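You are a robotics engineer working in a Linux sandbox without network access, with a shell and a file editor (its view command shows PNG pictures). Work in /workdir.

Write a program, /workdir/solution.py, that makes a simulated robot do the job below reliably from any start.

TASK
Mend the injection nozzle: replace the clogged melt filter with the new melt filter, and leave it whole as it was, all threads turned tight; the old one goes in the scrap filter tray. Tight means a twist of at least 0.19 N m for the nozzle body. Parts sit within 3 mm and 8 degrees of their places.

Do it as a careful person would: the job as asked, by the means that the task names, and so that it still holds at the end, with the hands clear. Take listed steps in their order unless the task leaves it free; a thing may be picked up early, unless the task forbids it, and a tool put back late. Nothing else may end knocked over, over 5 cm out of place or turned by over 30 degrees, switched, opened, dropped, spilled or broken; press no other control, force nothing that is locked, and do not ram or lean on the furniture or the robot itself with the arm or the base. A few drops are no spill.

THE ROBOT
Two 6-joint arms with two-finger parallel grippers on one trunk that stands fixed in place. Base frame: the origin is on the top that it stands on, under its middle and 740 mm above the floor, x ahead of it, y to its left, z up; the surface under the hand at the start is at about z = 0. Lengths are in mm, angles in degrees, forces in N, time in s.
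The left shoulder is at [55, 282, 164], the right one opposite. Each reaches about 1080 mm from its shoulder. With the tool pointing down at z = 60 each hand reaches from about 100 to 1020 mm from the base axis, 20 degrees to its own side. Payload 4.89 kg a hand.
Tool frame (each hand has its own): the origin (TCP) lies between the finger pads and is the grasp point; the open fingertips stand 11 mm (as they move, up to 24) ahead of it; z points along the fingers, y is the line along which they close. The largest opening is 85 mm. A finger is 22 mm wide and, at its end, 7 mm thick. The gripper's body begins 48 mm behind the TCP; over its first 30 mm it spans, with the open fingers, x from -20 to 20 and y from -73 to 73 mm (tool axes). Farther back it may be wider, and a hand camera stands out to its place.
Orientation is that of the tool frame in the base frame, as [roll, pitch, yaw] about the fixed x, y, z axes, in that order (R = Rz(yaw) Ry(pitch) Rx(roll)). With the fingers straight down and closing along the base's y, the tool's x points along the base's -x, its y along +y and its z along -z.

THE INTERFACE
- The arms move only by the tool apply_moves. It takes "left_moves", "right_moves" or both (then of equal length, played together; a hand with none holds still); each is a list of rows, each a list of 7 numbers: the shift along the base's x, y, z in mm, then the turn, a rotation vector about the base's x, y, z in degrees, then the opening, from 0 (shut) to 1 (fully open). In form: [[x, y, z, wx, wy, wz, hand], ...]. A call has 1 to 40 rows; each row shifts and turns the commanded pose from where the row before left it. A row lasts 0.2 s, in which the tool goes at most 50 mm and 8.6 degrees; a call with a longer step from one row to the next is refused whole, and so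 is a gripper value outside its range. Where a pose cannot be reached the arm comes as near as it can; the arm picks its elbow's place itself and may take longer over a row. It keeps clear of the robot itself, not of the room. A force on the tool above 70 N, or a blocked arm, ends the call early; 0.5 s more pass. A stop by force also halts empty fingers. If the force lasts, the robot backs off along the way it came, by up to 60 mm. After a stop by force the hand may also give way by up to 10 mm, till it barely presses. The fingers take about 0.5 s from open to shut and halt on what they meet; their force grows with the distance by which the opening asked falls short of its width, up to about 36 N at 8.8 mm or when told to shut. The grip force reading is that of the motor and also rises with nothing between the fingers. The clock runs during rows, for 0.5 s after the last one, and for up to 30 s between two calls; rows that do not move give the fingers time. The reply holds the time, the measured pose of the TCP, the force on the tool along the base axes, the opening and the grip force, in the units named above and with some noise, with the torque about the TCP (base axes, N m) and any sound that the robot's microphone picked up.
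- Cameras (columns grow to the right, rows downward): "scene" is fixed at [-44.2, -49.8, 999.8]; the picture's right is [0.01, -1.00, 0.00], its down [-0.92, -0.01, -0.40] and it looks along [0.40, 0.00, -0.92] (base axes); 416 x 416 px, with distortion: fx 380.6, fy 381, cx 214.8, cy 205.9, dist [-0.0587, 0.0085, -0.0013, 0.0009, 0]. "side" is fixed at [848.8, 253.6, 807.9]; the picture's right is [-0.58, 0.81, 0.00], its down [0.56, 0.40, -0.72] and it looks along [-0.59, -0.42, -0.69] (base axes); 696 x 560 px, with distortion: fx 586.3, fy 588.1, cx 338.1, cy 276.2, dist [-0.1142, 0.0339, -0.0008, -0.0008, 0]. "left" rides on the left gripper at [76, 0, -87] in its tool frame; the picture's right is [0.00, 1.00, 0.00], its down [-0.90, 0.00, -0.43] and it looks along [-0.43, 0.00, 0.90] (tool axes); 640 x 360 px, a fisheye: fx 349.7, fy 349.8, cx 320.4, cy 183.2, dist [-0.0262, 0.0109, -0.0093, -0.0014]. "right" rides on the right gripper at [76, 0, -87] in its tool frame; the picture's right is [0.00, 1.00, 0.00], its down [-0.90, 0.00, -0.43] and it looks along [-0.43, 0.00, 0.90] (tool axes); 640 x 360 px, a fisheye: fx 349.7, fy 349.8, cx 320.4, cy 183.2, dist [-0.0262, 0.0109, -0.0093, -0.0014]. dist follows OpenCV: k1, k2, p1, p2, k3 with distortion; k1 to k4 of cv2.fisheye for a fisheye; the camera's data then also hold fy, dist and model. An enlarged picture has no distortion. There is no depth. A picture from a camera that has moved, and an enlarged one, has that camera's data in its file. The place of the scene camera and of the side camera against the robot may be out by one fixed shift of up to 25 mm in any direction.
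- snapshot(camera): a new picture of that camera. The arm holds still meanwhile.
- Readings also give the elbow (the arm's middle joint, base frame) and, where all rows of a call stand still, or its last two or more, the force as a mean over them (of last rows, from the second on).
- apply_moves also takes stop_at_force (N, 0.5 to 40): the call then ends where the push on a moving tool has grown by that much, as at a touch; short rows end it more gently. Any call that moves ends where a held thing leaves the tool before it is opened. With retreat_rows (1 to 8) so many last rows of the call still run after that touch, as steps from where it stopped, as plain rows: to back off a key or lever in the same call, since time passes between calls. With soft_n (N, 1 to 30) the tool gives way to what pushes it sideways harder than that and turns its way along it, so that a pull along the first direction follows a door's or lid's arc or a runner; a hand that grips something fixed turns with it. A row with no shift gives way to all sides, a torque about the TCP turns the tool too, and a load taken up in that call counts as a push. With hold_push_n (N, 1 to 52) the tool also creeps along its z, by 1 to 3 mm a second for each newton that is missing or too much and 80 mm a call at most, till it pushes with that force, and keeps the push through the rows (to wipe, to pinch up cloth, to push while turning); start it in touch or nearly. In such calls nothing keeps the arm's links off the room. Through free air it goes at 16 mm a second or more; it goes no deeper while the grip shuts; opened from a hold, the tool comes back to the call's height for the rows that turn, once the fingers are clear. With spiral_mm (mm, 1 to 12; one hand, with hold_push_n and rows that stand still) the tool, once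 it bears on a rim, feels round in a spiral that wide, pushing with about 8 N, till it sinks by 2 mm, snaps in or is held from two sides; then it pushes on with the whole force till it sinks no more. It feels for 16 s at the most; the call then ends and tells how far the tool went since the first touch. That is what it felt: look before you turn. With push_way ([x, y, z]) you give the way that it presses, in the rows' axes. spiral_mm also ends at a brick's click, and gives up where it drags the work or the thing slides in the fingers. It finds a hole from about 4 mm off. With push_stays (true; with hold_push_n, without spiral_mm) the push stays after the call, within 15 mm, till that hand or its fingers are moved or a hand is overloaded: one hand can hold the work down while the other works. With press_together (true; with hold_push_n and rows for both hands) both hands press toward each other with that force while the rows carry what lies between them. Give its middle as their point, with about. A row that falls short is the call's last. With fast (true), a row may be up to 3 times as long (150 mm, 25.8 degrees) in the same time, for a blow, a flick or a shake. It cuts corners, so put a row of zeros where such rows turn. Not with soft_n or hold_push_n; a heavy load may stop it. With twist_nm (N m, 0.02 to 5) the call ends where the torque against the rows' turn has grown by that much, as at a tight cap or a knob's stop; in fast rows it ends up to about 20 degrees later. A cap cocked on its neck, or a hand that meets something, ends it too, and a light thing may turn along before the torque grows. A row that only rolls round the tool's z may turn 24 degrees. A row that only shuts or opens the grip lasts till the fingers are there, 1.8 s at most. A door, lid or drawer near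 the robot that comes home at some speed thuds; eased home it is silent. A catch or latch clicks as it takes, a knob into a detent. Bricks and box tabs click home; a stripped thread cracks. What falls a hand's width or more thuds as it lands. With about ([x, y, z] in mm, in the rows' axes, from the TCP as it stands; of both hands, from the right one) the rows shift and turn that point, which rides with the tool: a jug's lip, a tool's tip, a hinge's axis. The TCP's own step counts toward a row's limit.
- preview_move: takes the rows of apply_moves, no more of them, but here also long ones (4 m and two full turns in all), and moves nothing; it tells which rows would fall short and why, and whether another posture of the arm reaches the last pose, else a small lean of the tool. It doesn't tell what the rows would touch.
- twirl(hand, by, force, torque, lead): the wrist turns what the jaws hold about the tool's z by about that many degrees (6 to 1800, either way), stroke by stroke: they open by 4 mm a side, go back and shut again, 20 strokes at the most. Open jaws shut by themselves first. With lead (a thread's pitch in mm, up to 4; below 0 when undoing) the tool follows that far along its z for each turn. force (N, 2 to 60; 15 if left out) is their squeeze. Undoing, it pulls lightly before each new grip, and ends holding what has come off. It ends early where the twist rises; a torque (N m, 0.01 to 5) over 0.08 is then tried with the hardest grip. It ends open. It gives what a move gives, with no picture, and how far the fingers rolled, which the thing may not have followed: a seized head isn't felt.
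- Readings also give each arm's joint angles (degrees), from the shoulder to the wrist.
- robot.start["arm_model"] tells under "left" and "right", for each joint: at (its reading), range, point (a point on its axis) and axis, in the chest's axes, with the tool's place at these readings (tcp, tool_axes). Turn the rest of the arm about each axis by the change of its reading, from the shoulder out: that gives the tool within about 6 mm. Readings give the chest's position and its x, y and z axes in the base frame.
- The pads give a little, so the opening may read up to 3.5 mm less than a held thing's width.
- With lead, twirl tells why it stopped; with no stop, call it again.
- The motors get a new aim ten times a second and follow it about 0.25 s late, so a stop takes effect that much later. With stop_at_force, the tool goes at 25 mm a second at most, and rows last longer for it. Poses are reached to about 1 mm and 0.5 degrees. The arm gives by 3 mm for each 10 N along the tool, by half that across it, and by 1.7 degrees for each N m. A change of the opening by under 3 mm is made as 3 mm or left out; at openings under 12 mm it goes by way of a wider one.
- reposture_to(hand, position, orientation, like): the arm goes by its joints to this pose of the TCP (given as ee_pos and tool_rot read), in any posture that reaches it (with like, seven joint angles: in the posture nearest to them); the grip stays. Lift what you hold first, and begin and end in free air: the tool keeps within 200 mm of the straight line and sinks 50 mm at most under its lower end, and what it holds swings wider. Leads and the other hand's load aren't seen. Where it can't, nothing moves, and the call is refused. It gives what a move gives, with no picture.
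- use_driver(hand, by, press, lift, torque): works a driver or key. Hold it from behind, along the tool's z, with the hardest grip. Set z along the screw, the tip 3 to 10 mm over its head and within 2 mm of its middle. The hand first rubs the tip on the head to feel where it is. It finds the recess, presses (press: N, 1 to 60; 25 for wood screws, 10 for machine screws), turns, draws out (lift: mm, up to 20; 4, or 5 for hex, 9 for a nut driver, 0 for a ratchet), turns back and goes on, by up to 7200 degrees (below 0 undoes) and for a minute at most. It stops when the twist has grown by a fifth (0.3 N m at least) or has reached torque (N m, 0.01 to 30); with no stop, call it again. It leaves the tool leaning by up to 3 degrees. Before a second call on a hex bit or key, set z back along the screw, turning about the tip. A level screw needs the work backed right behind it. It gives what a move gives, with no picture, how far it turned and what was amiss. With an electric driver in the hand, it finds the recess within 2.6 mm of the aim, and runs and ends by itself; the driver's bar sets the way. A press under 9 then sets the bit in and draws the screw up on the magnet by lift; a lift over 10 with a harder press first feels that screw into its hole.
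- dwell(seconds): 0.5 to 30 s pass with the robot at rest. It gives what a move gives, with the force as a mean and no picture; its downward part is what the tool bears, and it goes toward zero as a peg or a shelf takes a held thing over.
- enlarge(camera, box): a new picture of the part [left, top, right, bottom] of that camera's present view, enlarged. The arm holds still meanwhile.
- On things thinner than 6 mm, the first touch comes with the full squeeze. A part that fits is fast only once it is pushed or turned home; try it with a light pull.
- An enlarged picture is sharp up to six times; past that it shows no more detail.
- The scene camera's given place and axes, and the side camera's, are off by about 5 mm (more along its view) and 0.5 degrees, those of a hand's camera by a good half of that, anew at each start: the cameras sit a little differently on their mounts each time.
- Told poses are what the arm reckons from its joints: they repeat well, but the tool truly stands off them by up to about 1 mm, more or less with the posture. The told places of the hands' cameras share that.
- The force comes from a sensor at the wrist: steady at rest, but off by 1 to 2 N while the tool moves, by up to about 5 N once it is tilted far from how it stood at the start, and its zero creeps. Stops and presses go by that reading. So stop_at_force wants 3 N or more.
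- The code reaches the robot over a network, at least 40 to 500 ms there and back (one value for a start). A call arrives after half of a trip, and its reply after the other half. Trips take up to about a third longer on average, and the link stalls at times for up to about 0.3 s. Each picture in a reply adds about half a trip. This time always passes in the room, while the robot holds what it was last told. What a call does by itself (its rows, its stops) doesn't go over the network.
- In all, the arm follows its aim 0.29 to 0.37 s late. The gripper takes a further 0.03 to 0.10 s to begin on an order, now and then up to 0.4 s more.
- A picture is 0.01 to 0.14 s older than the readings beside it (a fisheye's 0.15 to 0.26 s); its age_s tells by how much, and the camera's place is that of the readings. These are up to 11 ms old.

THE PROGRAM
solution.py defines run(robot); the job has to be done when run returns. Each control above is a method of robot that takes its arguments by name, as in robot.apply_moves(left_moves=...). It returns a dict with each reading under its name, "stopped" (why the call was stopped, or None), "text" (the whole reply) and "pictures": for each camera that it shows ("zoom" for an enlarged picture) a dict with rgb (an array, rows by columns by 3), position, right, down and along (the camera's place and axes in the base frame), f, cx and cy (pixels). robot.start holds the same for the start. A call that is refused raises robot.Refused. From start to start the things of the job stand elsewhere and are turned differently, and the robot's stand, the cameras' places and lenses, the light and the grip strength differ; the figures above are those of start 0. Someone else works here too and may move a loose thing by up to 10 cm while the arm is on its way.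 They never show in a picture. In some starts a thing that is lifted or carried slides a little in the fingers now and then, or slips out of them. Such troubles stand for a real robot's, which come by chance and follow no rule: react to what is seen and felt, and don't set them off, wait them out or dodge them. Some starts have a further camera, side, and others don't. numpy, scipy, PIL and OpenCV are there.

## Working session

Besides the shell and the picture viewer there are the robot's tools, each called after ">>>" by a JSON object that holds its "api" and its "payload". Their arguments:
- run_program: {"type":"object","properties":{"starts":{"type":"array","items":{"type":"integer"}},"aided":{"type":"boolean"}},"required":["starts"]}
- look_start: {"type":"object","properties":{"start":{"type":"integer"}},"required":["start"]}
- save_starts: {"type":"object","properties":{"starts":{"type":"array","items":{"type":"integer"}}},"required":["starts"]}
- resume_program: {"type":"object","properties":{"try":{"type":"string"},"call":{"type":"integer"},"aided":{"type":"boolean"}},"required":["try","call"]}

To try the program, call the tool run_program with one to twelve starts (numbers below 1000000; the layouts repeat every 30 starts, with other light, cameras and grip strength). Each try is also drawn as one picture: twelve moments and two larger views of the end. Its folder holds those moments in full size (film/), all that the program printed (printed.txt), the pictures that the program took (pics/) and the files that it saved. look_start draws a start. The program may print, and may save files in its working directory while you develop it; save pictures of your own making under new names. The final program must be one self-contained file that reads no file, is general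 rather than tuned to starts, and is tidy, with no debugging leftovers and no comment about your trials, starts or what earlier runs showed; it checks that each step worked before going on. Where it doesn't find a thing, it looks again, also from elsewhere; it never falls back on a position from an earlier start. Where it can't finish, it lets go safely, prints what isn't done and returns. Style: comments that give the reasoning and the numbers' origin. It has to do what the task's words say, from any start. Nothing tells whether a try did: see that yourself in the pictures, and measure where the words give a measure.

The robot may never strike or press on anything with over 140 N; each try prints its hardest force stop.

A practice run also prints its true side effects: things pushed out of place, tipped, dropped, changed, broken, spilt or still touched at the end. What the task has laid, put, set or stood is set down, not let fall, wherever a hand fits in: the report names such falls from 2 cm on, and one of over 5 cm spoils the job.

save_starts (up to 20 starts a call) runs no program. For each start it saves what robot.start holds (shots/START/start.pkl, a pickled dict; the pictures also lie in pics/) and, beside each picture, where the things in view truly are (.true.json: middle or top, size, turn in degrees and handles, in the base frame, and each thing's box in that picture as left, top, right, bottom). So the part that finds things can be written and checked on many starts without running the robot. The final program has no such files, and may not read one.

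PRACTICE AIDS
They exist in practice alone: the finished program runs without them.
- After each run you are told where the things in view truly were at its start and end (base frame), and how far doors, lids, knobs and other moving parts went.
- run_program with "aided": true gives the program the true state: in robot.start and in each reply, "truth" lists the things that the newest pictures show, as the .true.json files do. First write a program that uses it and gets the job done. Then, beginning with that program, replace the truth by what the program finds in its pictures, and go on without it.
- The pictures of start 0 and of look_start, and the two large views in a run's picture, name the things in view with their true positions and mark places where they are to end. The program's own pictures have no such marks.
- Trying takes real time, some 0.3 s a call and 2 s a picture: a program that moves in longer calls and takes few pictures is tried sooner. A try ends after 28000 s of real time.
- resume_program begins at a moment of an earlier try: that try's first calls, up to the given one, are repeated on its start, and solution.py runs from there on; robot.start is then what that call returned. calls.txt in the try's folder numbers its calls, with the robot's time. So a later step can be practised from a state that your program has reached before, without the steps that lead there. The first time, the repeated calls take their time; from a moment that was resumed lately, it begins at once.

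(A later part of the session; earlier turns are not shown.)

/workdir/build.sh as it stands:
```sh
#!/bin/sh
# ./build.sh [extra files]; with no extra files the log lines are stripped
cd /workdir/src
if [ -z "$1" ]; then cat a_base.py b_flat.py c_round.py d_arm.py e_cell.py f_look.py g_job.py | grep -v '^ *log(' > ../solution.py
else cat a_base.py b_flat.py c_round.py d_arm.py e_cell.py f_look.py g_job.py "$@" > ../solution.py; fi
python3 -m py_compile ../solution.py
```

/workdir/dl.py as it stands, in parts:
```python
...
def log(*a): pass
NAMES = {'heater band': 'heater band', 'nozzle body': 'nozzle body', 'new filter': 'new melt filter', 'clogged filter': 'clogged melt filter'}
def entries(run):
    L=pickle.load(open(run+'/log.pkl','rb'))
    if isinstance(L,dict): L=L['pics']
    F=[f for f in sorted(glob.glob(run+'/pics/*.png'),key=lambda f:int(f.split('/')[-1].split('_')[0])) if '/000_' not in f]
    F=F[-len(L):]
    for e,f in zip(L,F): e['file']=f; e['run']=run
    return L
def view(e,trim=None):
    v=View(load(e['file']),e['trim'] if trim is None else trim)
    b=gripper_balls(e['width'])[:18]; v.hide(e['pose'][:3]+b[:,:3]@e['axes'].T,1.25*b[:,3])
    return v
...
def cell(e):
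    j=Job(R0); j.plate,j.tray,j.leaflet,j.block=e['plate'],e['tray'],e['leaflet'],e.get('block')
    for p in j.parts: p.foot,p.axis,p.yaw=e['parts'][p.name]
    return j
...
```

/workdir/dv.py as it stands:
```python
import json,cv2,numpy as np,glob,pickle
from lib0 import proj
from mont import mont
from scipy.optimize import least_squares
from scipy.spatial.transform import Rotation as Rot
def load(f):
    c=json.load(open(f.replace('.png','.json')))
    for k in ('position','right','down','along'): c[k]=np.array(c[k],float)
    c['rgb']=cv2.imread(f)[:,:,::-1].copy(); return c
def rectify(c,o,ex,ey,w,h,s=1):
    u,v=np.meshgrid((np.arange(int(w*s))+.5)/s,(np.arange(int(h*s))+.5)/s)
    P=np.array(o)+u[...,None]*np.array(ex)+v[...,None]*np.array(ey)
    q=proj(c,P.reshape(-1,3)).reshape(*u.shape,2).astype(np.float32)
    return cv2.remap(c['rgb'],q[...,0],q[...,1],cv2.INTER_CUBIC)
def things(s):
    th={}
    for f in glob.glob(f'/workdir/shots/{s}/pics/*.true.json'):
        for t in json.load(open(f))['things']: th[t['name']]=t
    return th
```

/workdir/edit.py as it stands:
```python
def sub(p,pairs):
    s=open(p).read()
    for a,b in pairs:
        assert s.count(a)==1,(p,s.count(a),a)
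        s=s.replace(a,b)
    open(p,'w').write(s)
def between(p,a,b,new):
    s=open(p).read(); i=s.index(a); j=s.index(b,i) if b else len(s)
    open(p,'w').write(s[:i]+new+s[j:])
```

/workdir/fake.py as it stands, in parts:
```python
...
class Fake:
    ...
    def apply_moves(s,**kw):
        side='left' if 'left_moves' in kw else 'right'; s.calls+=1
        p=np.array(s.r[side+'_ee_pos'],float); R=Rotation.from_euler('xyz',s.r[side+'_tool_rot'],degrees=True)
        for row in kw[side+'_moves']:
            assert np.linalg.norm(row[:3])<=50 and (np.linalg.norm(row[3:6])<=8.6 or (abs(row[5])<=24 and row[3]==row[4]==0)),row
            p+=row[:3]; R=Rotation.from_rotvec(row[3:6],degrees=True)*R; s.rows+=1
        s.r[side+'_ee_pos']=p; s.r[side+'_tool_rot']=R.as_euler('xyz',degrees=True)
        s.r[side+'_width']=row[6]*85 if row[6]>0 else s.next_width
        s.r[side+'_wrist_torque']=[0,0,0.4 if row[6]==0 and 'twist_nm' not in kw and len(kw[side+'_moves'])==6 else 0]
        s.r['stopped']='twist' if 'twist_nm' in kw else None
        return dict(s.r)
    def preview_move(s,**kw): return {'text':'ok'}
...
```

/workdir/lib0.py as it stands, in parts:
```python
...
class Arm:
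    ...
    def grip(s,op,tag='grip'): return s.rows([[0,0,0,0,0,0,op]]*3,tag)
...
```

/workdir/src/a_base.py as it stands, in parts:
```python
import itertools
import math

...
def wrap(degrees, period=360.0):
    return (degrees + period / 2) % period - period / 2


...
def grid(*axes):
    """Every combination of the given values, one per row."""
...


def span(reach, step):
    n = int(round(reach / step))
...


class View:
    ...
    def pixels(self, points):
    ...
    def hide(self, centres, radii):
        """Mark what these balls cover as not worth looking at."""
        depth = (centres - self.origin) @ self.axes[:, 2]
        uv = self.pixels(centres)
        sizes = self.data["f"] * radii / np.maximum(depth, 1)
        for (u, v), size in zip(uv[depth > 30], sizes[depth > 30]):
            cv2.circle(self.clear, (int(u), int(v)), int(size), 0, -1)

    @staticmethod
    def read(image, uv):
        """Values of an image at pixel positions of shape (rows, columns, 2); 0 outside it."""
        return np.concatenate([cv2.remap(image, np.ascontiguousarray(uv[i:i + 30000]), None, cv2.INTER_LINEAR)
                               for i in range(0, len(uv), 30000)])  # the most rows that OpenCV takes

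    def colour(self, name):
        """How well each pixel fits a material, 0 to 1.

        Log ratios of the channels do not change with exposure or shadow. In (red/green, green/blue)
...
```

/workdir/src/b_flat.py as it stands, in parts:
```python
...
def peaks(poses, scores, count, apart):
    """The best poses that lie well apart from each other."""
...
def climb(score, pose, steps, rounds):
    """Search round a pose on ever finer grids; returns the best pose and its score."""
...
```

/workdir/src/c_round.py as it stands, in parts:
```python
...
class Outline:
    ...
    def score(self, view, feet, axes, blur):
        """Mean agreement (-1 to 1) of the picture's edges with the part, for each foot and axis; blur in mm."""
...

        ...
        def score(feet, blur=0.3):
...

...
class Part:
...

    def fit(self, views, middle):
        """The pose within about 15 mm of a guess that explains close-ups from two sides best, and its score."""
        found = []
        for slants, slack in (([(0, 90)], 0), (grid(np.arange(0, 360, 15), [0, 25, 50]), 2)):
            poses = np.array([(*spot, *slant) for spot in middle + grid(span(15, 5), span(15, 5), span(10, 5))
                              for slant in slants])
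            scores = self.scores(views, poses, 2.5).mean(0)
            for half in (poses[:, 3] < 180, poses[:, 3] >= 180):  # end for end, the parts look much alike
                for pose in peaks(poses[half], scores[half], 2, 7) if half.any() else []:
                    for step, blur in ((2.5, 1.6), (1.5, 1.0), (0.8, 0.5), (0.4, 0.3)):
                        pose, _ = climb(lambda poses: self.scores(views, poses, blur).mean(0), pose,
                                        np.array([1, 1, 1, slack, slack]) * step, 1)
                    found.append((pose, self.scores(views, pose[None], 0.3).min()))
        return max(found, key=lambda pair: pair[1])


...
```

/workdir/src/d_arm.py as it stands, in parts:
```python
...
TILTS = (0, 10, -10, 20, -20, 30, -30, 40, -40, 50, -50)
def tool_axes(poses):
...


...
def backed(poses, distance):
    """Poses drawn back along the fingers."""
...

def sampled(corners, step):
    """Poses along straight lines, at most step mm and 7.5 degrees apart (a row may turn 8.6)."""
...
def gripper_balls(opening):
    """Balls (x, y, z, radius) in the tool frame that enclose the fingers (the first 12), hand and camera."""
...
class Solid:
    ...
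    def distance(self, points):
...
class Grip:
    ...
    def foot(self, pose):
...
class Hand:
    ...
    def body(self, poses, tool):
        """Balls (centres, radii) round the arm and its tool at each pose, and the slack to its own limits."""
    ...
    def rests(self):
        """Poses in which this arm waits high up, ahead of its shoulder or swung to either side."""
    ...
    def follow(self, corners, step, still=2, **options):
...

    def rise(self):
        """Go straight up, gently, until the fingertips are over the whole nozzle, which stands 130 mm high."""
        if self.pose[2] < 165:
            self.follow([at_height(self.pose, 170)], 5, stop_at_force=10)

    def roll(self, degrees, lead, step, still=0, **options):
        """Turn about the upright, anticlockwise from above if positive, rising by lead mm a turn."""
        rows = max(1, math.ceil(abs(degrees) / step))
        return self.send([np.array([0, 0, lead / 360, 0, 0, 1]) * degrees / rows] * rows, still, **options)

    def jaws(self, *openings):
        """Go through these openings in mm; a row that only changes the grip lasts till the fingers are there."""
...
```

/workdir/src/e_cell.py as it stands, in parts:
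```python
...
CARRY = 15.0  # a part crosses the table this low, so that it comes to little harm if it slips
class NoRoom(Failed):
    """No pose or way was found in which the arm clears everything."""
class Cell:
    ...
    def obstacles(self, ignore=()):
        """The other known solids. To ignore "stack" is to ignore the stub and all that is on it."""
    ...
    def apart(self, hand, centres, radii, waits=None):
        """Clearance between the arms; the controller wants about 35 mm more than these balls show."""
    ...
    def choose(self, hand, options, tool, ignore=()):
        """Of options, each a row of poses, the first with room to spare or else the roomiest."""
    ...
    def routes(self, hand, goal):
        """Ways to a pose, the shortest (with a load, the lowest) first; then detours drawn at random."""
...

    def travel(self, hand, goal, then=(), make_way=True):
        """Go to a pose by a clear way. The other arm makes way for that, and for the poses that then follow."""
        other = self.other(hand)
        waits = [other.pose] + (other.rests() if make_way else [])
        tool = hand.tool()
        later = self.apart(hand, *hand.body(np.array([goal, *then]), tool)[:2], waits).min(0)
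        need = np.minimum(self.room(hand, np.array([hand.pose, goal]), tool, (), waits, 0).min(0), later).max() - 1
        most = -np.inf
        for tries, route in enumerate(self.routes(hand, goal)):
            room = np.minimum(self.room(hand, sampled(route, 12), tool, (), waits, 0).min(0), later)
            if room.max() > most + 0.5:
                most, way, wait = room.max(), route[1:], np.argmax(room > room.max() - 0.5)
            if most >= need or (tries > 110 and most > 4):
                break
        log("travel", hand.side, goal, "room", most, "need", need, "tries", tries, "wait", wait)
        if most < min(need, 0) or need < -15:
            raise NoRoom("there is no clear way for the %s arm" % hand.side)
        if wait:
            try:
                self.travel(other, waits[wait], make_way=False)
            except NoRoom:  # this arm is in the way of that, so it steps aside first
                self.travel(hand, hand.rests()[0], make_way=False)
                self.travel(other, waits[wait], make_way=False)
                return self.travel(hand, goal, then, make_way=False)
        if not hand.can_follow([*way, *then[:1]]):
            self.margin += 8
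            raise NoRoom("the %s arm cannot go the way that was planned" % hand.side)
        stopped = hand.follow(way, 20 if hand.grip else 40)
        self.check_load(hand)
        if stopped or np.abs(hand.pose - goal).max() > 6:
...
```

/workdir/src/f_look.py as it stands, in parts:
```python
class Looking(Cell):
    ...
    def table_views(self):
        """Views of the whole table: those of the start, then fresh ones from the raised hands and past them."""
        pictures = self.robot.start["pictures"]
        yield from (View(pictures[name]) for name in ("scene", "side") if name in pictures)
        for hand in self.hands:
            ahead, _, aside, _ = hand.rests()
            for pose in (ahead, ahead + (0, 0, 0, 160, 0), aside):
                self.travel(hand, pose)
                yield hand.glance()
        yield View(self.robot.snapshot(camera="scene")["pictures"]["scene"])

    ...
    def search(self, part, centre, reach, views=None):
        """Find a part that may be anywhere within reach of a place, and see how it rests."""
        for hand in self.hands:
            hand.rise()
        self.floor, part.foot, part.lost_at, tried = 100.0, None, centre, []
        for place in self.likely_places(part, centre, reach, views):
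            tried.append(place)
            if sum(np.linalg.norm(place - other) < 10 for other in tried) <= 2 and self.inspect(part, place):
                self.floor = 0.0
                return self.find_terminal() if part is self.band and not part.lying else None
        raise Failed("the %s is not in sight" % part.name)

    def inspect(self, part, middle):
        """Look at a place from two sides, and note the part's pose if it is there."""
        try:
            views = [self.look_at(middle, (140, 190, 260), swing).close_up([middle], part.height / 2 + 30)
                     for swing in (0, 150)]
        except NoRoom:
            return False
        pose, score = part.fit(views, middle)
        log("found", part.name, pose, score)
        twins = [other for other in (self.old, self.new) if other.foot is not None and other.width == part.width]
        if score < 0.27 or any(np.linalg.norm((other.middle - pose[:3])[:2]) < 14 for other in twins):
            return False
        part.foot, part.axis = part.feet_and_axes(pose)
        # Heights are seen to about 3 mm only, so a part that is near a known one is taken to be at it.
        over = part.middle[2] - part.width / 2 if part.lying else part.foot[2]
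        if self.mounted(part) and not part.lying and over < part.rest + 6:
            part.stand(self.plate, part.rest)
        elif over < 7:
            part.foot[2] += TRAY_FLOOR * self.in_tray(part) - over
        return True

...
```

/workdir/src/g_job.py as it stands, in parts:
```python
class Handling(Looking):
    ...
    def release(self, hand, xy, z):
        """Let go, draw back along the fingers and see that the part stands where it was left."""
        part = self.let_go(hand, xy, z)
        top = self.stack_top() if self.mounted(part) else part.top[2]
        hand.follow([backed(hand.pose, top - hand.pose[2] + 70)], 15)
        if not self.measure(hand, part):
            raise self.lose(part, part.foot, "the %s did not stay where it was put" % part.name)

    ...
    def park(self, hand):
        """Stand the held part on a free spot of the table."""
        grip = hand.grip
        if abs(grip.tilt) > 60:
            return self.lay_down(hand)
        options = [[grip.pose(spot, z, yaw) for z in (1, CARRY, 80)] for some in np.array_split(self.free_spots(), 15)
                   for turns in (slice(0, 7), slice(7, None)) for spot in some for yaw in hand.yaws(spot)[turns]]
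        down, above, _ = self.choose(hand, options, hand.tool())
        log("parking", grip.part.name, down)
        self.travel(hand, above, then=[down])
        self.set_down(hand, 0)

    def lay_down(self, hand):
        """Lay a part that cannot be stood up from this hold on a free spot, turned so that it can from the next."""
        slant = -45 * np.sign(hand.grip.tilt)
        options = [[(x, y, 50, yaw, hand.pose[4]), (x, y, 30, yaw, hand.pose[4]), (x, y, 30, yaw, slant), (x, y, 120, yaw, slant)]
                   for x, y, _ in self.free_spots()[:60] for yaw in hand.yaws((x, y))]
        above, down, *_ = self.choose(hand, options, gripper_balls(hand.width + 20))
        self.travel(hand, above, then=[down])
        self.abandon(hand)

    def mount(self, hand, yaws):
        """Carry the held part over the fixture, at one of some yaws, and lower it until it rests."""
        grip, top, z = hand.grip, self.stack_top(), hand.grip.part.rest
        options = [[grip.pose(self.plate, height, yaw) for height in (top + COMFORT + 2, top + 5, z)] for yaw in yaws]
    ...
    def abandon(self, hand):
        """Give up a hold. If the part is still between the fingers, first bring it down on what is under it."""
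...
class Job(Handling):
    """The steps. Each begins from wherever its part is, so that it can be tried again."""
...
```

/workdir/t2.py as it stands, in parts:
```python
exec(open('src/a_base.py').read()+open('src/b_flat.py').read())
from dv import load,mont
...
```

```bash
cd /workdir; ps aux | grep fakeall | head -3; sort -n f0.txt f1.txt | cut -c1-250
```

```text
agent     4628  0.0  0.0   4320  2612 ?        S    19:39   0:00 grep fakeall
0  FAIL the nozzle body does not run down its thread left rows 3404 cpu 56 min room 9 max tries 20 waits 0 tilts [0, 0, 0, 10, 0, 0, 0, 0, 0, 0, 0, 0, 0, 0, 0, 0, 0, 0, 0, 0] [('screw_on_body', 'the nozzle body does not run down its thread'), ('screw
1  FAIL the nozzle body does not run down its thread left rows 3374 cpu 57 min room 9 max tries 20 waits 0 tilts [0, 0, 0, 0, 0, 0, 0, 0, 0, 0, 0, 0, 0, 0, 0, 0, 0, 0, 0, 0] [('screw_on_body', 'the nozzle body does not run down its thread'), ('screw_
2  FAIL the nozzle body does not run down its thread left rows 3387 cpu 58 min room 9 max tries 20 waits 0 tilts [0, 0, 0, 0, 0, 0, 0, 0, 0, 0, 0, 0, 0, 0, 0, 0, 0, 0, 0, 0] [('screw_on_body', 'the nozzle body does not run down its thread'), ('screw_
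3  FAIL the nozzle body does not run down its thread left rows 3374 cpu 58 min room 9 max tries 20 waits 0 tilts [0, 0, 0, 10, 0, 0, 0, 0, 0, 0, 0, 0, 0, 0, 0, 0, 0, 0, 0, 0] [('screw_on_body', 'the nozzle body does not run down its thread'), ('screw
4  FAIL the nozzle body does not run down its thread left rows 3377 cpu 57 min room 9 max tries 20 waits 0 tilts [0, 0, 0, 0, 0, 0, 0, 0, 0, 0, 0, 0, 0, 0, 0, 0, 0, 0, 0, 0] [('screw_on_body', 'the nozzle body does not run down its thread'), ('screw_
5  FAIL the nozzle body does not run down its thread left rows 3428 cpu 59 min room 9 max tries 19 waits 2 tilts [0, 0, 40, 0, 0, 0, 0, 0, 0, 0, 0, 0, 0, 0, 0, 0, 0, 0, 0, 0] [('screw_on_body', 'the nozzle body does not run down its thread'), ('screw
6  FAIL the nozzle body does not run down its thread left rows 3389 cpu 60 min room 8 max tries 20 waits 0 tilts [0, 0, 0, 20, 0, 0, 0, 0, 0, 0, 0, 0, 0, 0, 0, 0, 0, 0, 0, 0] [('screw_on_body', 'the nozzle body does not run down its thread'), ('screw
7  FAIL the nozzle body does not run down its thread left rows 3394 cpu 62 min room 9 max tries 20 waits 0 tilts [0, 0, 20, 10, 0, 0, 0, 0, 0, 0, 0, 0, 0, 0, 0, 0, 0, 0, 0, 0] [('screw_on_body', 'the nozzle body does not run down its thread'), ('scre
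8  FAIL the nozzle body does not run down its thread left rows 3401 cpu 59 min room 9 max tries 20 waits 1 tilts [0, 0, 0, 0, 0, 0, 0, 0, 0, 0, 0, 0, 0, 0, 0, 0, 0, 0, 0, 0] [('screw_on_body', 'the nozzle body does not run down its thread'), ('screw_
9  FAIL the nozzle body does not run down its thread left rows 3376 cpu 60 min room 9 max tries 20 waits 0 tilts [0, 0, 0, 0, 0, 0, 0, 0, 0, 0, 0, 0, 0, 0, 0, 0, 0, 0, 0, 0] [('screw_on_body', 'the nozzle body does not run down its thread'), ('screw_
10  FAIL the nozzle body does not run down its thread left rows 3393 cpu 54 min room 9 max tries 20 waits 1 tilts [0, 0, 0, 0, 0, 0, 0, 0, 0, 0, 0, 0, 0, 0, 0, 0, 0, 0, 0, 0] [('screw_on_body', 'the nozzle body does not run down its thread'), ('screw
11  FAIL the nozzle body does not run down its thread left rows 3383 cpu 61 min room 9 max tries 20 waits 1 tilts [0, 0, 30, 10, 0, 0, 0, 0, 0, 0, 0, 0, 0, 0, 0, 0, 0, 0, 0, 0] [('screw_on_body', 'the nozzle body does not run down its thread'), ('scr
12  FAIL the nozzle body does not run down its thread left rows 3391 cpu 58 min room 9 max tries 20 waits 0 tilts [0, 0, 0, 0, 0, 0, 0, 0, 0, 0, 0, 0, 0, 0, 0, 0, 0, 0, 0, 0] [('screw_on_body', 'the nozzle body does not run down its thread'), ('screw
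13  FAIL the nozzle body does not run down its thread left rows 3430 cpu 60 min room 9 max tries 14 waits 0 tilts [0, 0, 50, 20, 0, 0, 0, 0, 0, 0, 0, 0, 0, 0, 0, 0, 0, 0, 0, 0] [('screw_on_body', 'the nozzle body does not run down its thread'), ('scr
14  FAIL the nozzle body does not run down its thread left rows 3399 cpu 57 min room 9 max tries 20 waits 1 tilts [0, 0, 0, 0, 0, 0, 0, 0, 0, 0, 0, 0, 0, 0, 0, 0, 0, 0, 0, 0] [('screw_on_body', 'the nozzle body does not run down its thread'), ('screw
15  FAIL the nozzle body does not run down its thread left rows 3388 cpu 60 min room 9 max tries 19 waits 1 tilts [0, 0, 50, 10, 0, 0, 0, 0, 0, 0, 0, 0, 0, 0, 0, 0, 0, 0, 0, 0] [('screw_on_body', 'the nozzle body does not run down its thread'), ('scr
16  FAIL the nozzle body does not run down its thread left rows 3380 cpu 57 min room 9 max tries 20 waits 0 tilts [0, 0, 0, 0, 0, 0, 0, 0, 0, 0, 0, 0, 0, 0, 0, 0, 0, 0, 0, 0] [('screw_on_body', 'the nozzle body does not run down its thread'), ('screw
17  FAIL the nozzle body does not run down its thread left rows 3407 cpu 57 min room 9 max tries 20 waits 0 tilts [0, 0, 0, 0, 0, 0, 0, 0, 0, 0, 0, 0, 0, 0, 0, 0, 0, 0, 0, 0] [('screw_on_body', 'the nozzle body does not run down its thread'), ('screw
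18  FAIL the nozzle body does not run down its thread left rows 3442 cpu 56 min room 9 max tries 60 waits 1 tilts [0, 0, 0, 0, 0, 0, 0, 0, 0, 0, 0, 0, 0, 0, 0, 0, 0, 0, 0, 0] [('screw_on_body', 'the nozzle body does not run down its thread'), ('screw
19  FAIL the nozzle body does not run down its thread left rows 3378 cpu 54 min room 7 max tries 20 waits 1 tilts [0, 0, 0, 20, 0, 0, 0, 0, 0, 0, 0, 0, 0, 0, 0, 0, 0, 0, 0, 0] [('screw_on_body', 'the nozzle body does not run down its thread'), ('scre
20  FAIL the nozzle body does not run down its thread left rows 3409 cpu 57 min room 9 max tries 20 waits 1 tilts [0, 0, 0, 0, 0, 0, 0, 0, 0, 0, 0, 0, 0, 0, 0, 0, 0, 0, 0, 0] [('screw_on_body', 'the nozzle body does not run down its thread'), ('screw
21  FAIL the nozzle body does not run down its thread left rows 3393 cpu 55 min room 4 max tries 20 waits 0 tilts [0, 0, 0, 20, 0, 0, 0, 0, 0, 0, 0, 0, 0, 0, 0, 0, 0, 0, 0, 0] [('screw_on_body', 'the nozzle body does not run down its thread'), ('scre
22  FAIL the nozzle body does not run down its thread left rows 3381 cpu 59 min room 9 max tries 20 waits 0 tilts [0, 0, 0, 0, 0, 0, 0, 0, 0, 0, 0, 0, 0, 0, 0, 0, 0, 0, 0, 0] [('screw_on_body', 'the nozzle body does not run down its thread'), ('screw
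23  FAIL the nozzle body does not run down its thread left rows 3424 cpu 59 min room 9 max tries 20 waits 0 tilts [0, 0, 0, 10, 0, 0, 0, 0, 0, 0, 0, 0, 0, 0, 0, 0, 0, 0, 0, 0] [('screw_on_body', 'the nozzle body does not run down its thread'), ('scre
24  FAIL the nozzle body does not run down its thread left rows 3376 cpu 55 min room 9 max tries 20 waits 0 tilts [0, 0, 0, 0, 0, 0, 0, 0, 0, 0, 0, 0, 0, 0, 0, 0, 0, 0, 0, 0] [('screw_on_body', 'the nozzle body does not run down its thread'), ('screw
25  FAIL the nozzle body does not run down its thread left rows 3453 cpu 57 min room 9 max tries 19 waits 3 tilts [0, 0, 0, -10, 0, 0, 0, 0, 0, 0, 0, 0, 0, 0, 0, 0, 0, 0, 0, 0] [('screw_on_body', 'the nozzle body does not run down its thread'), ('scr
26  FAIL the nozzle body does not run down its thread left rows 3379 cpu 69 min room 9 max tries 20 waits 0 tilts [0, 0, 0, 0, 0, 0, 0, 0, 0, 0, 0, 0, 0, 0, 0, 0, 0, 0, 0, 0] [('screw_on_body', 'the nozzle body does not run down its thread'), ('screw
27  FAIL the nozzle body does not run down its thread left rows 3383 cpu 71 min room 9 max tries 20 waits 1 tilts [0, 0, 0, 0, 0, 0, 0, 0, 0, 0, 0, 0, 0, 0, 0, 0, 0, 0, 0, 0] [('screw_on_body', 'the nozzle body does not run down its thread'), ('screw
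28  FAIL the nozzle body does not run down its thread left rows 3378 cpu 72 min room 9 max tries 18 waits 0 tilts [0, 0, 0, 0, 0, 0, 0, 0, 0, 0, 0, 0, 0, 0, 0, 0, 0, 0, 0, 0] [('screw_on_body', 'the nozzle body does not run down its thread'), ('screw
29  FAIL the nozzle body does not run down its thread left rows 3409 cpu 74 min room 9 max tries 25 waits 1 tilts [0, 0, 0, 0, 0, 0, 0, 0, 0, 0, 0, 0, 0, 0, 0, 0, 0, 0, 0, 0] [('screw_on_body', 'the nozzle body does not run down its thread'), ('screw
```

```bash
cd /workdir && python3 - <<'EOF'
from edit import *
sub('fake.py',[("        s.r['stopped']='twist' if 'twist_nm' in kw else None\n","        s.turned=getattr(s,'turned',0)-(sum(r[5] for r in kw[side+'_moves']) if 'twist_nm' in kw else 0)\n        s.r['stopped']='twist' if 'twist_nm' in kw and s.turned>1000 else None\n")])
EOF
cat > resume.txt <<'EOF'
014_start5 101 
_grasps = Job.grasps
def only_flipped(self, hand, part, tilts=TILTS, _grasps=_grasps):
    P = _grasps(self, hand, part, tilts)
    if part.lying and abs(part.foot[1] - 445) < 30:
        top = -tool_axes(P)[:, :, 2] @ np.array([0.63, 0.78, 0])
        P = P[top < -0.1]
    return P
Job.grasps = only_flipped
EOF
./build.sh z_dev.py z_res.py
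```

```text
(no output)
```

>>> {"api": "resume_program", "payload": {"try": "014_start5", "call": 101, "aided": true}}

```text
start 5: the program ran to its end; ended at 518 s after 165 calls; force stops 4, the hardest at 108 N; side effects: nz leaflet is still touched; picture: runs/019_start5/film.png
truly, at the start (base frame, mm): new melt filter middle [719.0, 412.0, 23.0], turned 17.0 degrees; heater band middle [853.0, 190.0, 78.0], turned 90.0 degrees; nozzle body middle [850.0, 190.0, 85.0], turned 90.0 degrees; scrap top [988.0, 38.0, 4.0], turned 112.0 degrees; nozzle leaflet middle [626.0, 151.0, 133.0], turned 110.0 degrees; parts bin middle [500.0, 710.0, 60.0], turned 91.0 degrees; parts bin middle [500.0, -330.0, 60.0], turned 91.0 degrees; sealing ring middle [559.0, 682.0, 8.0], turned 0.0 degrees
truly, at the end (base frame, mm): new melt filter middle [819.0, 475.0, 9.0], turned -139.0 degrees; heater band middle [898.0, 309.0, 16.0], turned 100.0 degrees; nozzle body middle [810.0, 301.0, 45.0], turned 88.0 degrees; clogged melt filter middle [970.0, 75.0, 27.0], turned 144.0 degrees; scrap top [988.0, 38.0, 4.0], turned 112.0 degrees; nozzle leaflet middle [683.0, 305.0, 133.0], turned 99.0 degrees; filter block middle [857.0, 394.0, 9.0], turned 89.0 degrees; scrap filter tray middle [988.0, 38.0, 13.0], turned 112.0 degrees
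#148 FAILED fit_new_filter the new filter did not stay where it was put
#173 FAILED fit_new_filter the right arm did not get where it was sent (it fell short)
#176 FAILED fit_new_filter the right arm did not get where it was sent (it fell short)
#197 FAILED fit_new_filter the right arm did not get where it was sent (stopped in row 3 (right hand): the force on t
#220 FAILED fit_new_filter the right arm did not get where it was sent (stopped in row 3 (right hand): the force on t
#239 FAILED fit_new_filter the right arm did not get where it was sent (stopped in row 3 (right hand): the force on t
#260 FAILED fit_new_filter the right arm did not get where it was sent (stopped in row 14 (right hand): the force on 
#266 FAILED fit_new_filter the right arm did not get where it was sent (it fell short)
Not done: the right arm did not get where it was sent (it fell short)
```

```bash
cd /workdir && cat runs/019_start5/log.txt | grep -v 'do up' | grep -v "\['hardest press" | cut -c1-230 | head -70
```

```text
#101 t=194 STEP fit_new_filter
#101 t=194 travel left [737.6 381.1 220.   -6.9   0. ] room 12.00 need 11.00 tries 0 wait 0
#104 t=200 candidate [746.6 441.1   9.   60.    0.    0.3]
#104 t=200 travel left [746.6 441.1 149.   -2.    0. ] room 12.00 need 11.00 tries 0 wait 0
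#107 t=202 travel left [746.6 441.1 149.  148.    0. ] room 12.00 need 11.00 tries 0 wait 0
#110 t=208 found new filter [747.  444.4   9.1  54.4   7.4] 0.39   TRUE [746.0, 445.0, 9.0] yaw -39.0 tilt 90
#111 t=214 travel left [736.5 429.8  87.   54.4 -20.6] room 12.00 need 11.00 tries 0 wait 0
#117 t=225 took new filter 18.00 [ 0.4 -0.3 -0.   0.  -0.1] [0.8 0.4 1.2]
#118 t=226 lifted new filter [ 0.4  0.3 -0.2] 18.00 None
#118 t=226 travel left [775.7 413.5  50.   -4.7 -20.7] room 12.00 need 11.00 tries 0 wait 0
#124 t=245 travel left [794.5 411.2 220.  144.8   0. ] room 12.00 need 11.00 tries 0 wait 0
#127 t=250 candidate [770.5 411.2   9.    0.    0.    0.3]
#127 t=250 travel left [770.5 411.2 149.  145.2   0. ] room 12.00 need 11.00 tries 0 wait 0
#130 t=253 travel left [770.5 411.2 149.   -4.8   0. ] room 12.00 need 11.00 tries 0 wait 0
#133 t=259 found new filter [771.5 407.   15.2 175.   25.8] 0.28   TRUE [771.0, 411.0, 9.0] yaw -95.0 tilt 90
#134 t=265 travel left [739.8 409.8  91.2  -5.  -25.7] room 12.00 need 11.00 tries 0 wait 0
#140 t=274 took new filter 18.00 [-0.2 -0.5  0.4 -0.1  0.2] [ 1.5 -0.8  0.9]
#141 t=276 lifted new filter [ 1.2 -0.6 -0.8] 18.00 None
#141 t=276 parking new filter [790.3 403.4  35.2 -34.7  38.7]
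#141 t=276 travel left [790.3 403.4  49.2 -34.7  38.7] room 7.90 need 6.90 tries 11 wait 0
#145 t=289 lowered new filter 0.23 [789.9 404.2  34.5 -34.7  38.6] [-2.4 -0.3  0.2] 18.00 True
   #147 apply_moves ['left hand out of reach, approached as far as the arm can: row 5 (row 5: joint 3 at its end (1 is at the shoulder); short by 4.0 mm and 0.0 degrees)', 'the left upper arm leant on something, up to 28 N']
#148 t=292 measured new filter [782.5 411.7   0. ] 0.20 off [ 7.1 -2.6  0. ] sight [-0.2  0.2]   TRUE [767.0, 428.0, 9.0] yaw -133.0 tilt 90
#148 t=292 FAILED fit_new_filter the new filter did not stay where it was put
   #149 apply_moves ['left hand out of reach, approached as far as the arm can: row 4 (row 4: joint 3 at its end (1 is at the shoulder); short by 5.0 mm and 0.0 degrees)']
#149 t=294 travel left [775.3 414.3 220.  115.3   0. ] room -31.12 need -32.12 tries 4 wait 0
#149 t=294 travel right [ 729.9  271.3  259.8 -107.6   30. ] room 12.00 need 11.00 tries 0 wait 0
#152 t=299 candidate [673.3 378.3   9.    0.    0.    0.4]
#152 t=299 travel left [673.3 378.3 149.  -36.3   0. ] room -31.12 need -32.12 tries 0 wait 1
#152 t=299 travel right [ 660.8  332.1  140.6 -105.2   20. ] room 12.00 need 11.00 tries 0 wait 1
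#152 t=299 travel left [530. 286. 440.   0.   0.] room -31.65 need -32.12 tries 62 wait 0
#152 t=299 travel right [ 530. -286.  440.    0.    0.] room 12.00 need 11.00 tries 0 wait 0
#154 t=306 travel left [530. 286. 440.   0.   0.] room -31.12 need -32.12 tries 0 wait 0
#154 t=306 candidate [706.3 255.3  23.    0.   90.    0.3]
#154 t=306 travel left [706.3 255.3 163.  -47.7   0. ] room -31.12 need -32.12 tries 0 wait 0
#154 t=306 travel right [ 697.2  232.8  160.9 -112.    10. ] room 12.00 need 11.00 tries 78 wait 1
#154 t=306 travel left [530. 286. 440.   0.   0.] room -31.12 need -32.12 tries 0 wait 0
#154 t=306 travel right [ 530. -286.  440.    0.    0.] room 12.00 need 11.00 tries 0 wait 0
#156 t=309 travel left [530. 286. 440.   0.   0.] room -31.12 need -32.12 tries 0 wait 0
#156 t=309 candidate [868.3 252.3  23.    0.   90.    0.3]
#156 t=309 travel left [868.3 252.3 163.  -47.4   0. ] room -31.12 need -32.12 tries 0 wait 0
#156 t=309 travel right [ 835.9  190.2  144.2 -117.6   30. ] room 12.00 need 11.00 tries 1 wait 1
#156 t=309 travel left [530. 286. 440.   0.   0.] room -31.12 need -32.12 tries 0 wait 0
#156 t=309 travel right [ 530. -286.  440.    0.    0.] room 12.00 need 11.00 tries 0 wait 0
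#158 t=311 travel left [530. 286. 440.   0.   0.] room -31.12 need -32.12 tries 0 wait 0
#158 t=311 travel left [775.3 414.3 220.  115.3   0. ] room -31.12 need -32.12 tries 4 wait 0
#158 t=311 travel right [ 729.9  271.3  259.8 -107.6   30. ] room 12.00 need 11.00 tries 0 wait 0
#161 t=316 candidate [673.3 378.3   9.    0.    0.    0.4]
#161 t=316 travel left [673.3 378.3 149.  -36.3   0. ] room -31.12 need -32.12 tries 0 wait 1
#161 t=316 travel right [ 660.8  332.1  140.6 -105.2   20. ] room 12.00 need 11.00 tries 0 wait 1
#161 t=316 travel left [530. 286. 440.   0.   0.] room -31.64 need -32.12 tries 62 wait 0
#161 t=316 travel right [ 530. -286.  440.    0.    0.] room 12.00 need 11.00 tries 0 wait 0
#163 t=323 travel left [530. 286. 440.   0.   0.] room -31.12 need -32.12 tries 0 wait 0
#163 t=323 candidate [1003.3  459.3    9.   345.     0.     0.3]
#163 t=323 travel left [980.4 467.4 146.9 160.5  10. ] room -31.12 need -32.12 tries 147 wait 0
#163 t=323 candidate [865.3 255.3  23.    0.   90.    0.3]
#163 t=323 travel left [865.3 255.3 163.  -47.2   0. ] room -31.12 need -32.12 tries 0 wait 0
#163 t=323 travel right [ 833.2  193.1  144.2 -117.3   30. ] room 11.42 need 10.42 tries 1 wait 1
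#163 t=323 travel left [530. 286. 440.   0.   0.] room -31.12 need -32.12 tries 0 wait 0
#163 t=323 travel right [ 530. -286.  440.    0.    0.] room 12.00 need 11.00 tries 0 wait 0
#165 t=328 travel left [530. 286. 440.   0.   0.] room -31.12 need -32.12 tries 0 wait 0
#165 t=328 travel left [944.8 437.2 216.7 143.1  10. ] room -31.12 need -32.12 tries 133 wait 0
#165 t=328 travel right [ 882.4  204.1  192.8 -113.9   50. ] room 12.00 need 11.00 tries 0 wait 1
#165 t=328 travel left [530. 286. 440.   0.   0.] room -31.12 need -32.12 tries 0 wait 0
#165 t=328 travel right [ 530. -286.  440.    0.    0.] room 12.00 need 11.00 tries 0 wait 0
#167 t=331 travel left [530. 286. 440.   0.   0.] room -31.12 need -32.12 tries 0 wait 0
#167 t=331 travel left [875.3 587.5 220.  125.9   0. ] room -31.12 need -32.12 tries 4 wait 0
#167 t=331 travel left [675.3 587.5 220.  132.4   0. ] room -31.12 need -32.12 tries 0 wait 0
#167 t=331 travel right [648.7 396.5 229.8 -97.9  40. ] room 12.00 need 11.00 tries 0 wait 2
#167 t=331 travel left [487.1 657.6 440.   45.    0. ] room -31.12 need -32.12 tries 0 wait 0
```

View /workdir/runs/019_start5/film.png

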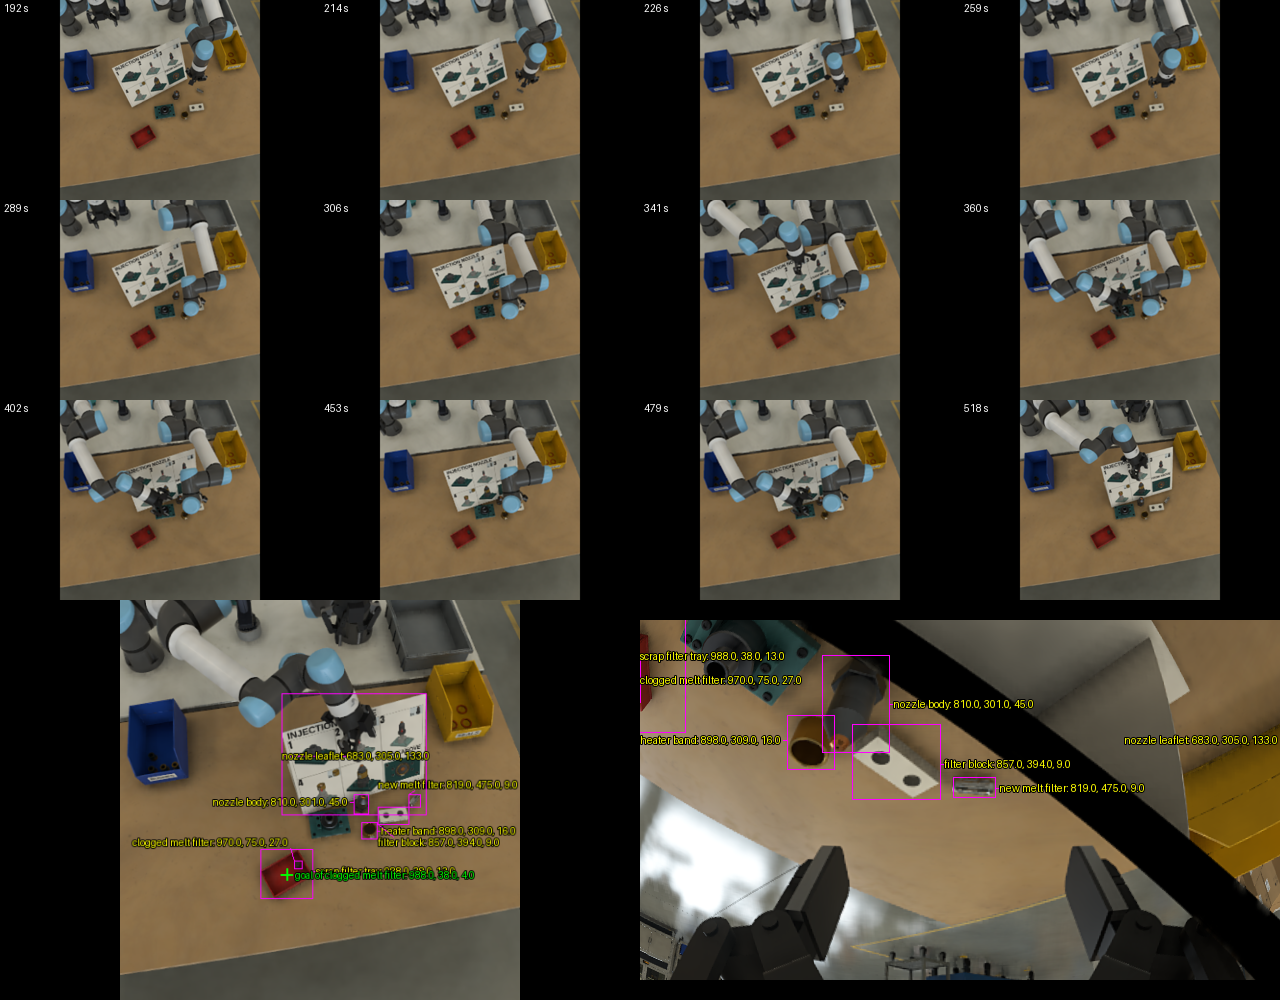

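```bash
cd /workdir && cat runs/019_start5/log.txt | grep -v 'do up' | grep -v "\['hardest press" | grep -v 'travel left' | cut -c1-330 | sed -n 44,62p; python3 - <<'EOF'
from dl import *
for e in entries('runs/019_start5'):
    t=e['truth'].get('nozzle leaflet'); print(e['n'],t and (t['centre'][:2],t['yaw']),end=' | ')
e=entries('runs/019_start5')[6]; j=cell(e); h=j.hands[0]; print(e['n'],e['pose'])
P=np.array([[789.9,404.2,34.5,-34.7,38.6],[820,383,80,-34.7,38.6],e['pose']])
c,r,sl=h.body(P,gripper_balls(38)); print(sl)
for s in j.obstacles()[4:7]:
    d=s.distance(c)-r; print(s.centre,d.min(1),d.argmin(1))
EOF
```

```text
#174 t=342 travel right [ 729.9  271.3  259.8 -107.6   30. ] room 12.00 need 11.00 tries 0 wait 1
#174 t=342 travel right [ 530. -286.  440.    0.    0.] room 12.00 need 11.00 tries 2 wait 0
   #176 apply_moves ['the left forearm leant on something, up to 4 N']
#176 t=348 FAILED fit_new_filter the right arm did not get where it was sent (it fell short)
   #177 apply_moves ['left hand out of reach, approached as far as the arm can: row 4 (row 4: joint 3 at its end (1 is at the shoulder); short by 6.0 mm and 0.0 degrees)']
#177 t=350 travel right [ 729.9  271.3  259.8 -107.6   30. ] room 12.00 need 11.00 tries 0 wait 1
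#177 t=350 travel right [ 530. -286.  440.    0.    0.] room 12.00 need 11.00 tries 0 wait 0
#179 t=352 travel right [ 729.9  271.3  259.8 -107.6   30. ] room 12.00 need 11.00 tries 0 wait 1
#179 t=352 travel right [ 530. -286.  440.    0.    0.] room 12.00 need 11.00 tries 0 wait 0
#181 t=354 travel right [ 882.4  204.1  192.8 -113.9   50. ] room 12.00 need 11.00 tries 0 wait 0
#184 t=360 candidate [808.3 516.3   9.  225.    0.    0.3]
#184 t=360 travel right [690.  398.2 208.2  45.  -40. ] room -38.30 need 5.13 tries 331 wait 2
#184 t=360 candidate [697.3 387.3   9.  285.    0.    0.3]
#184 t=360 travel right [696.  292.3 173.5 -90.8  30. ] room 12.00 need 11.00 tries 0 wait 1
#184 t=360 travel right [ 530. -286.  440.    0.    0.] room 12.00 need 11.00 tries 0 wait 0
#186 t=373 candidate [592.3 456.3   9.  330.    0.    0.3]
#186 t=373 travel right [536.6 387.  253.3  51.2 -20. ] room 12.00 need 11.00 tries 10 wait 2
#186 t=373 travel right [ 530. -286.  440.    0.    0.] room 12.00 need 11.00 tries 0 wait 0
#188 t=375 travel right [648.7 396.5 229.8 -97.9  40. ] room 12.00 need 11.00 tries 0 wait 2
104 ([626.0, 151.0], 110.0) | 107 ([626.0, 151.0], 110.0) | 110 ([626.0, 151.0], 110.0) | 127 ([626.0, 151.0], 110.0) | 130 ([626.0, 151.0], 110.0) | 133 ([626.0, 151.0], 110.0) | 148 ([652.0, 153.0], 104.0) | 152 ([652.0, 153.0], 104.0) | 161 ([652.0, 153.0], 104.0) | 184 ([669.0, 181.0], 108.0) | 195 ([689.0, 207.0], 104.0) | 205 ([689.0, 206.0], 102.0) | 218 ([690.0, 212.0], 101.0) | 228 ([693.0, 213.0], 100.0) | 237 ([694.0, 218.0], 100.0) | 247 ([696.0, 218.0], 99.0) | 256 ([695.0, 223.0], 99.0) | 148 [822.5  381.2   84.7  -34.82  38.3 ]
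[41.35  0.5  -1.92]
[861.95 386.04   9.  ] [25.85 41.65 45.54] [60 48 48]
[640.48 156.43 131.37] [ 39.99 -23.07 -30.92] [31 14 14]
[578.46 133.86  75.  ] [158.91  84.24  62.98] [12 14 14]
```

```bash
cd /workdir && python3 - <<'EOF'
from edit import *
between('src/d_arm.py','    def rise(self):','    def roll(self','')
between('src/e_cell.py','    def travel(self','        if wait:','''    def travel(self, hand, goal, then=(), make_way=True):
        """Go to a pose by a clear way. The other arm makes way for that, and for the poses that then follow."""
        other = self.other(hand)
        waits = [other.pose] + (other.rests() if make_way else [])
        tool = hand.tool()
        later = self.apart(hand, *hand.body(np.array([goal, *then]), tool)[:2], waits).min(0)
        start, end = self.room(hand, np.array([hand.pose, goal]), tool, (), waits, 0)
        need = min(max(start.max(), 6), np.minimum(end, later).max()) - 1
        most = -np.inf
        for tries, route in enumerate(self.routes(hand, goal)):
            path = sampled(route, 12)
            # A cramped start is forgiven, as long as the room grows by a millimetre with each step.
            credit = np.maximum(need + 1 - start.max() - np.arange(len(path)), 0)
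            room = np.minimum((self.room(hand, path, tool, (), waits, 0) + credit[:, None]).min(0), later)
            if room.max() > most + 0.5:
                most, way, wait = room.max(), route[1:], np.argmax(room > room.max() - 0.5)
            if most >= need or (tries > 110 and most > 4):
                break
        log("travel", hand.side, goal, "room", most, "need", need, "tries", tries, "wait", wait, "start", start.max())
        if most < -1:
            raise NoRoom("there is no clear way for the %s arm" % hand.side)
''')
sub('src/e_cell.py',[('''    @staticmethod
    def check_load''','''    def draw_back(self, hand, z):
        """Take an empty hand up toward height z: straight up or, near the end of its reach, along its fingers."""
        rise = z - hand.pose[2]
        if rise > 5:
            options = [[pose] for way in rise * np.array([1, 0.7, 0.4])
                       for pose in (hand.pose + (0, 0, way, 0, 0), backed(hand.pose, way))]
            hand.follow(self.choose(hand, options, hand.tool(), self.parts + ["stack"]), 15)

    @staticmethod
    def check_load''')])
sub('src/f_look.py',[("""        for hand in self.hands:
            hand.rise()
        self.floor, part.foot, part.lost_at, tried = 100.0, None, centre, []
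""","""        self.floor, part.foot, part.lost_at, tried = 0.0, None, centre, []
        for hand in self.hands:
            self.draw_back(hand, 170)
        self.floor = 100.0  # over any part that stands on the table
"""),
("part.fit(views, middle)","part.fit(views, middle, propped=self.distance(middle) < part.height / 2 + 10)")])
sub('src/g_job.py',[
("        hand.follow([backed(hand.pose, top - hand.pose[2] + 70)], 15)\n","        self.draw_back(hand, top + 70)\n"),
("Let go, draw back along the fingers and see","Let go, draw back and see"),
("        hand.rise()\n        hand.jaws(85)\n",""),
("""                self.abandon(hand)
            hand.rise()
""","""                self.abandon(hand)
        with contextlib.suppress(Failed):
            for hand in self.hands:
                self.draw_back(hand, 200)
"""),
("""        options = [[grip.pose(spot, z, yaw) for z in (1, CARRY, 80)]""","""        options = [[grip.pose(spot, z, yaw) for z in (1, CARRY, 100)]"""),
])
sub('src/a_base.py',[("import itertools\n","import contextlib\nimport itertools\n")])
between('src/c_round.py','    def fit(self','TIP = ','''    def fit(self, views, middle, propped):
        """The pose within about 15 mm of a guess that explains close-ups from two sides best, and its score.

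        A part stands or lies flat, unless it may be propped up on something.
        """
        compass = np.arange(0, 360, 15)
        kinds = [([(0, 90)], (0, 0), 0), (grid(compass, [0]), (2, 0), 0)]
        if propped:  # more freedom always fits a little better, hence the handicap
            kinds.append((grid(compass, [15, 35, 55]), (2, 2), 0.06))
        found = []
        for slants, slack, handicap in kinds:
            poses = np.array([(*spot, *slant) for spot in middle + grid(span(15, 5), span(15, 5), span(10, 5))
                              for slant in slants])
            scores = self.scores(views, poses, 2.5).mean(0)
            for half in (poses[:, 3] < 180, poses[:, 3] >= 180):  # end for end, the body looks much alike
                for pose in peaks(poses[half], scores[half], 2, 7) if half.any() else []:
                    for step, blur in ((2.5, 1.6), (1.5, 1.0), (0.8, 0.5), (0.8, 0.5), (0.4, 0.3)):
                        pose, _ = climb(lambda poses: self.scores(views, poses, blur).mean(0), pose,
                                        np.array([1, 1, 1, *slack]) * step, 1)
                    found.append((pose, self.scores(views, pose[None], 0.3).min() - handicap))
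        return max(found, key=lambda pair: pair[1])


''')
EOF
cat > t10.py <<'EOF'
from dl import *
import sys,time
def pairs(runs):
    for run in runs:
        E=[e for e in entries(run) if 'inspect' in e['by']]
        for a,b in zip(E[::2],E[1::2]):
            j=cell(a); lost=[p for p in j.parts if p.foot is None and NAMES[p.name] in a['truth']]
            if not lost: continue
            p=lost[-1]; T=a['truth'][NAMES[p.name]]
            if a['side']!=b['side']: continue
            V=[view(a),view(b)]; uv=V[0].pixels(np.array(T['centre']))
            yield run,a,j,p,T,V,(np.abs(uv-320)<130).all()
if __name__=='__main__':
  for run,a,j,p,T,V,there in pairs(sys.argv[1:]):
    if there:
        out=[]
        for d,pr in (((3,-2,0),False),((-6,5,4),False),((3,-2,0),True)):
            t=time.time(); q,s=p.fit(V,np.add(T['centre'],d),pr); out.append('%s az %.0f el %.0f s %.2f %.1fs'%(np.round(q[:3]-T['centre'],1),wrap(q[3]-T['yaw']-90,180),q[4],s,time.time()-t))
        print(run[5:],a['n'],p.name[:6],T['tilt'],' | '.join(out))
EOF
python3 t10.py runs/01[5-9]*
```

```text
015_start13 125 nozzle 94 [ 1.6 -0.5 -1.9] az 3 el 0 s 0.35 2.6s | [ 1.5  0.  -3.1] az 2 el 0 s 0.34 1.5s | [ 1.6 -0.5 -1.9] az 3 el 0 s 0.35 3.5s
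016_start13 125 nozzle 94 [ 1.6 -0.5 -2.7] az 3 el 0 s 0.37 2.5s | [ 1.5 -0.4 -2.7] az 3 el 0 s 0.37 1.5s | [ 1.6 -0.5 -2.7] az 3 el 0 s 0.37 3.5s
016_start13 147 nozzle 94 [ 1.6  0.1 -2.5] az 4 el 0 s 0.30 2.6s | [ 1.5  0.  -2.6] az 4 el 0 s 0.30 1.7s | [ 1.6  0.1 -2.5] az 4 el 0 s 0.30 4.1s
016_start13 225 heater 0 [-2.  -1.2 -1.5] az -12 el 90 s 0.55 2.5s | [-2.1 -1.4 -1.6] az -12 el 90 s 0.56 1.4s | [-2.  -1.2 -1.5] az -12 el 90 s 0.55 3.1s
017_start5 107 new fi 90 [ 1.1 -1.4 -0.3] az 1 el 0 s 0.42 2.6s | [ 1.  -1.2 -0.8] az 0 el 0 s 0.44 1.7s | [ 1.1 -1.4 -0.3] az 1 el 0 s 0.42 3.7s
018_start5 107 new fi 90 [ 2.3 -2.9  1.6] az 2 el 0 s 0.38 2.9s | [ 0.  -0.7  4. ] az 0 el 0 s 0.42 1.8s | [ 2.3 -2.9  1.6] az 2 el 0 s 0.38 3.6s
018_start5 140 new fi 90 [-0.8 -1.4  1.9] az 0 el 0 s 0.42 2.2s | [ 1.5 -1.1 -2.1] az 0 el 0 s 0.47 1.7s | [-0.8 -1.4  1.9] az 0 el 0 s 0.42 3.5s
018_start5 207 new fi 90 [ 1.  -1.6 -1.5] az 0 el 0 s 0.40 2.4s | [ 1.  -1.3 -1.4] az 0 el 0 s 0.39 1.9s | [ 1.  -1.6 -1.5] az 0 el 0 s 0.40 4.1s
018_start5 229 new fi 90 [-0.6 -1.2 -0.8] az -1 el 0 s 0.44 2.5s | [-0.6 -1.1 -0.6] az -0 el 0 s 0.44 1.7s | [-0.6 -1.2 -0.8] az -1 el 0 s 0.44 3.9s
018_start5 251 new fi 90 [ 0.8 -4.5  5.8] az -0 el 0 s 0.34 2.5s | [ 0.3 -1.3 -1.3] az -2 el 0 s 0.42 2.1s | [ 1.6 -1.6  0.5] az -2 el 12 s 0.36 3.5s
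018_start5 273 new fi 90 [ 0.5 -1.6 -0.3] az 0 el 0 s 0.47 2.6s | [ 0.4 -1.8 -0.7] az 1 el 0 s 0.45 1.6s | [ 0.5 -1.6 -0.3] az 0 el 0 s 0.47 3.5s
018_start5 296 new fi 90 [-0.3 -4.5  6.9] az 0 el 0 s 0.31 2.5s | [ 0.  -1.4 -0.7] az 0 el 0 s 0.45 2.0s | [-0.2 -0.8  2.6] az 0 el 13 s 0.31 3.9s
018_start5 321 new fi 90 [ 0.6 -1.8 -0.8] az -1 el 0 s 0.44 2.4s | [ 0.6 -1.7 -0.9] az -0 el 0 s 0.45 2.0s | [ 0.6 -1.8 -0.8] az -1 el 0 s 0.44 3.7s
019_start5 107 new fi 90 [ 2.4 -2.7  2.7] az 4 el 0 s 0.38 2.4s | [ 1.  -1.2 -1. ] az 0 el 0 s 0.39 1.7s | [ 2.4 -2.7  2.7] az 4 el 0 s 0.38 3.5s
019_start5 130 new fi 90 [ 0.4 -1.7 -0.1] az -0 el 0 s 0.44 2.5s | [ 0.5 -1.6 -0.5] az 0 el 0 s 0.45 1.7s | [ 0.4 -1.7 -0.1] az -0 el 0 s 0.44 4.0s
```

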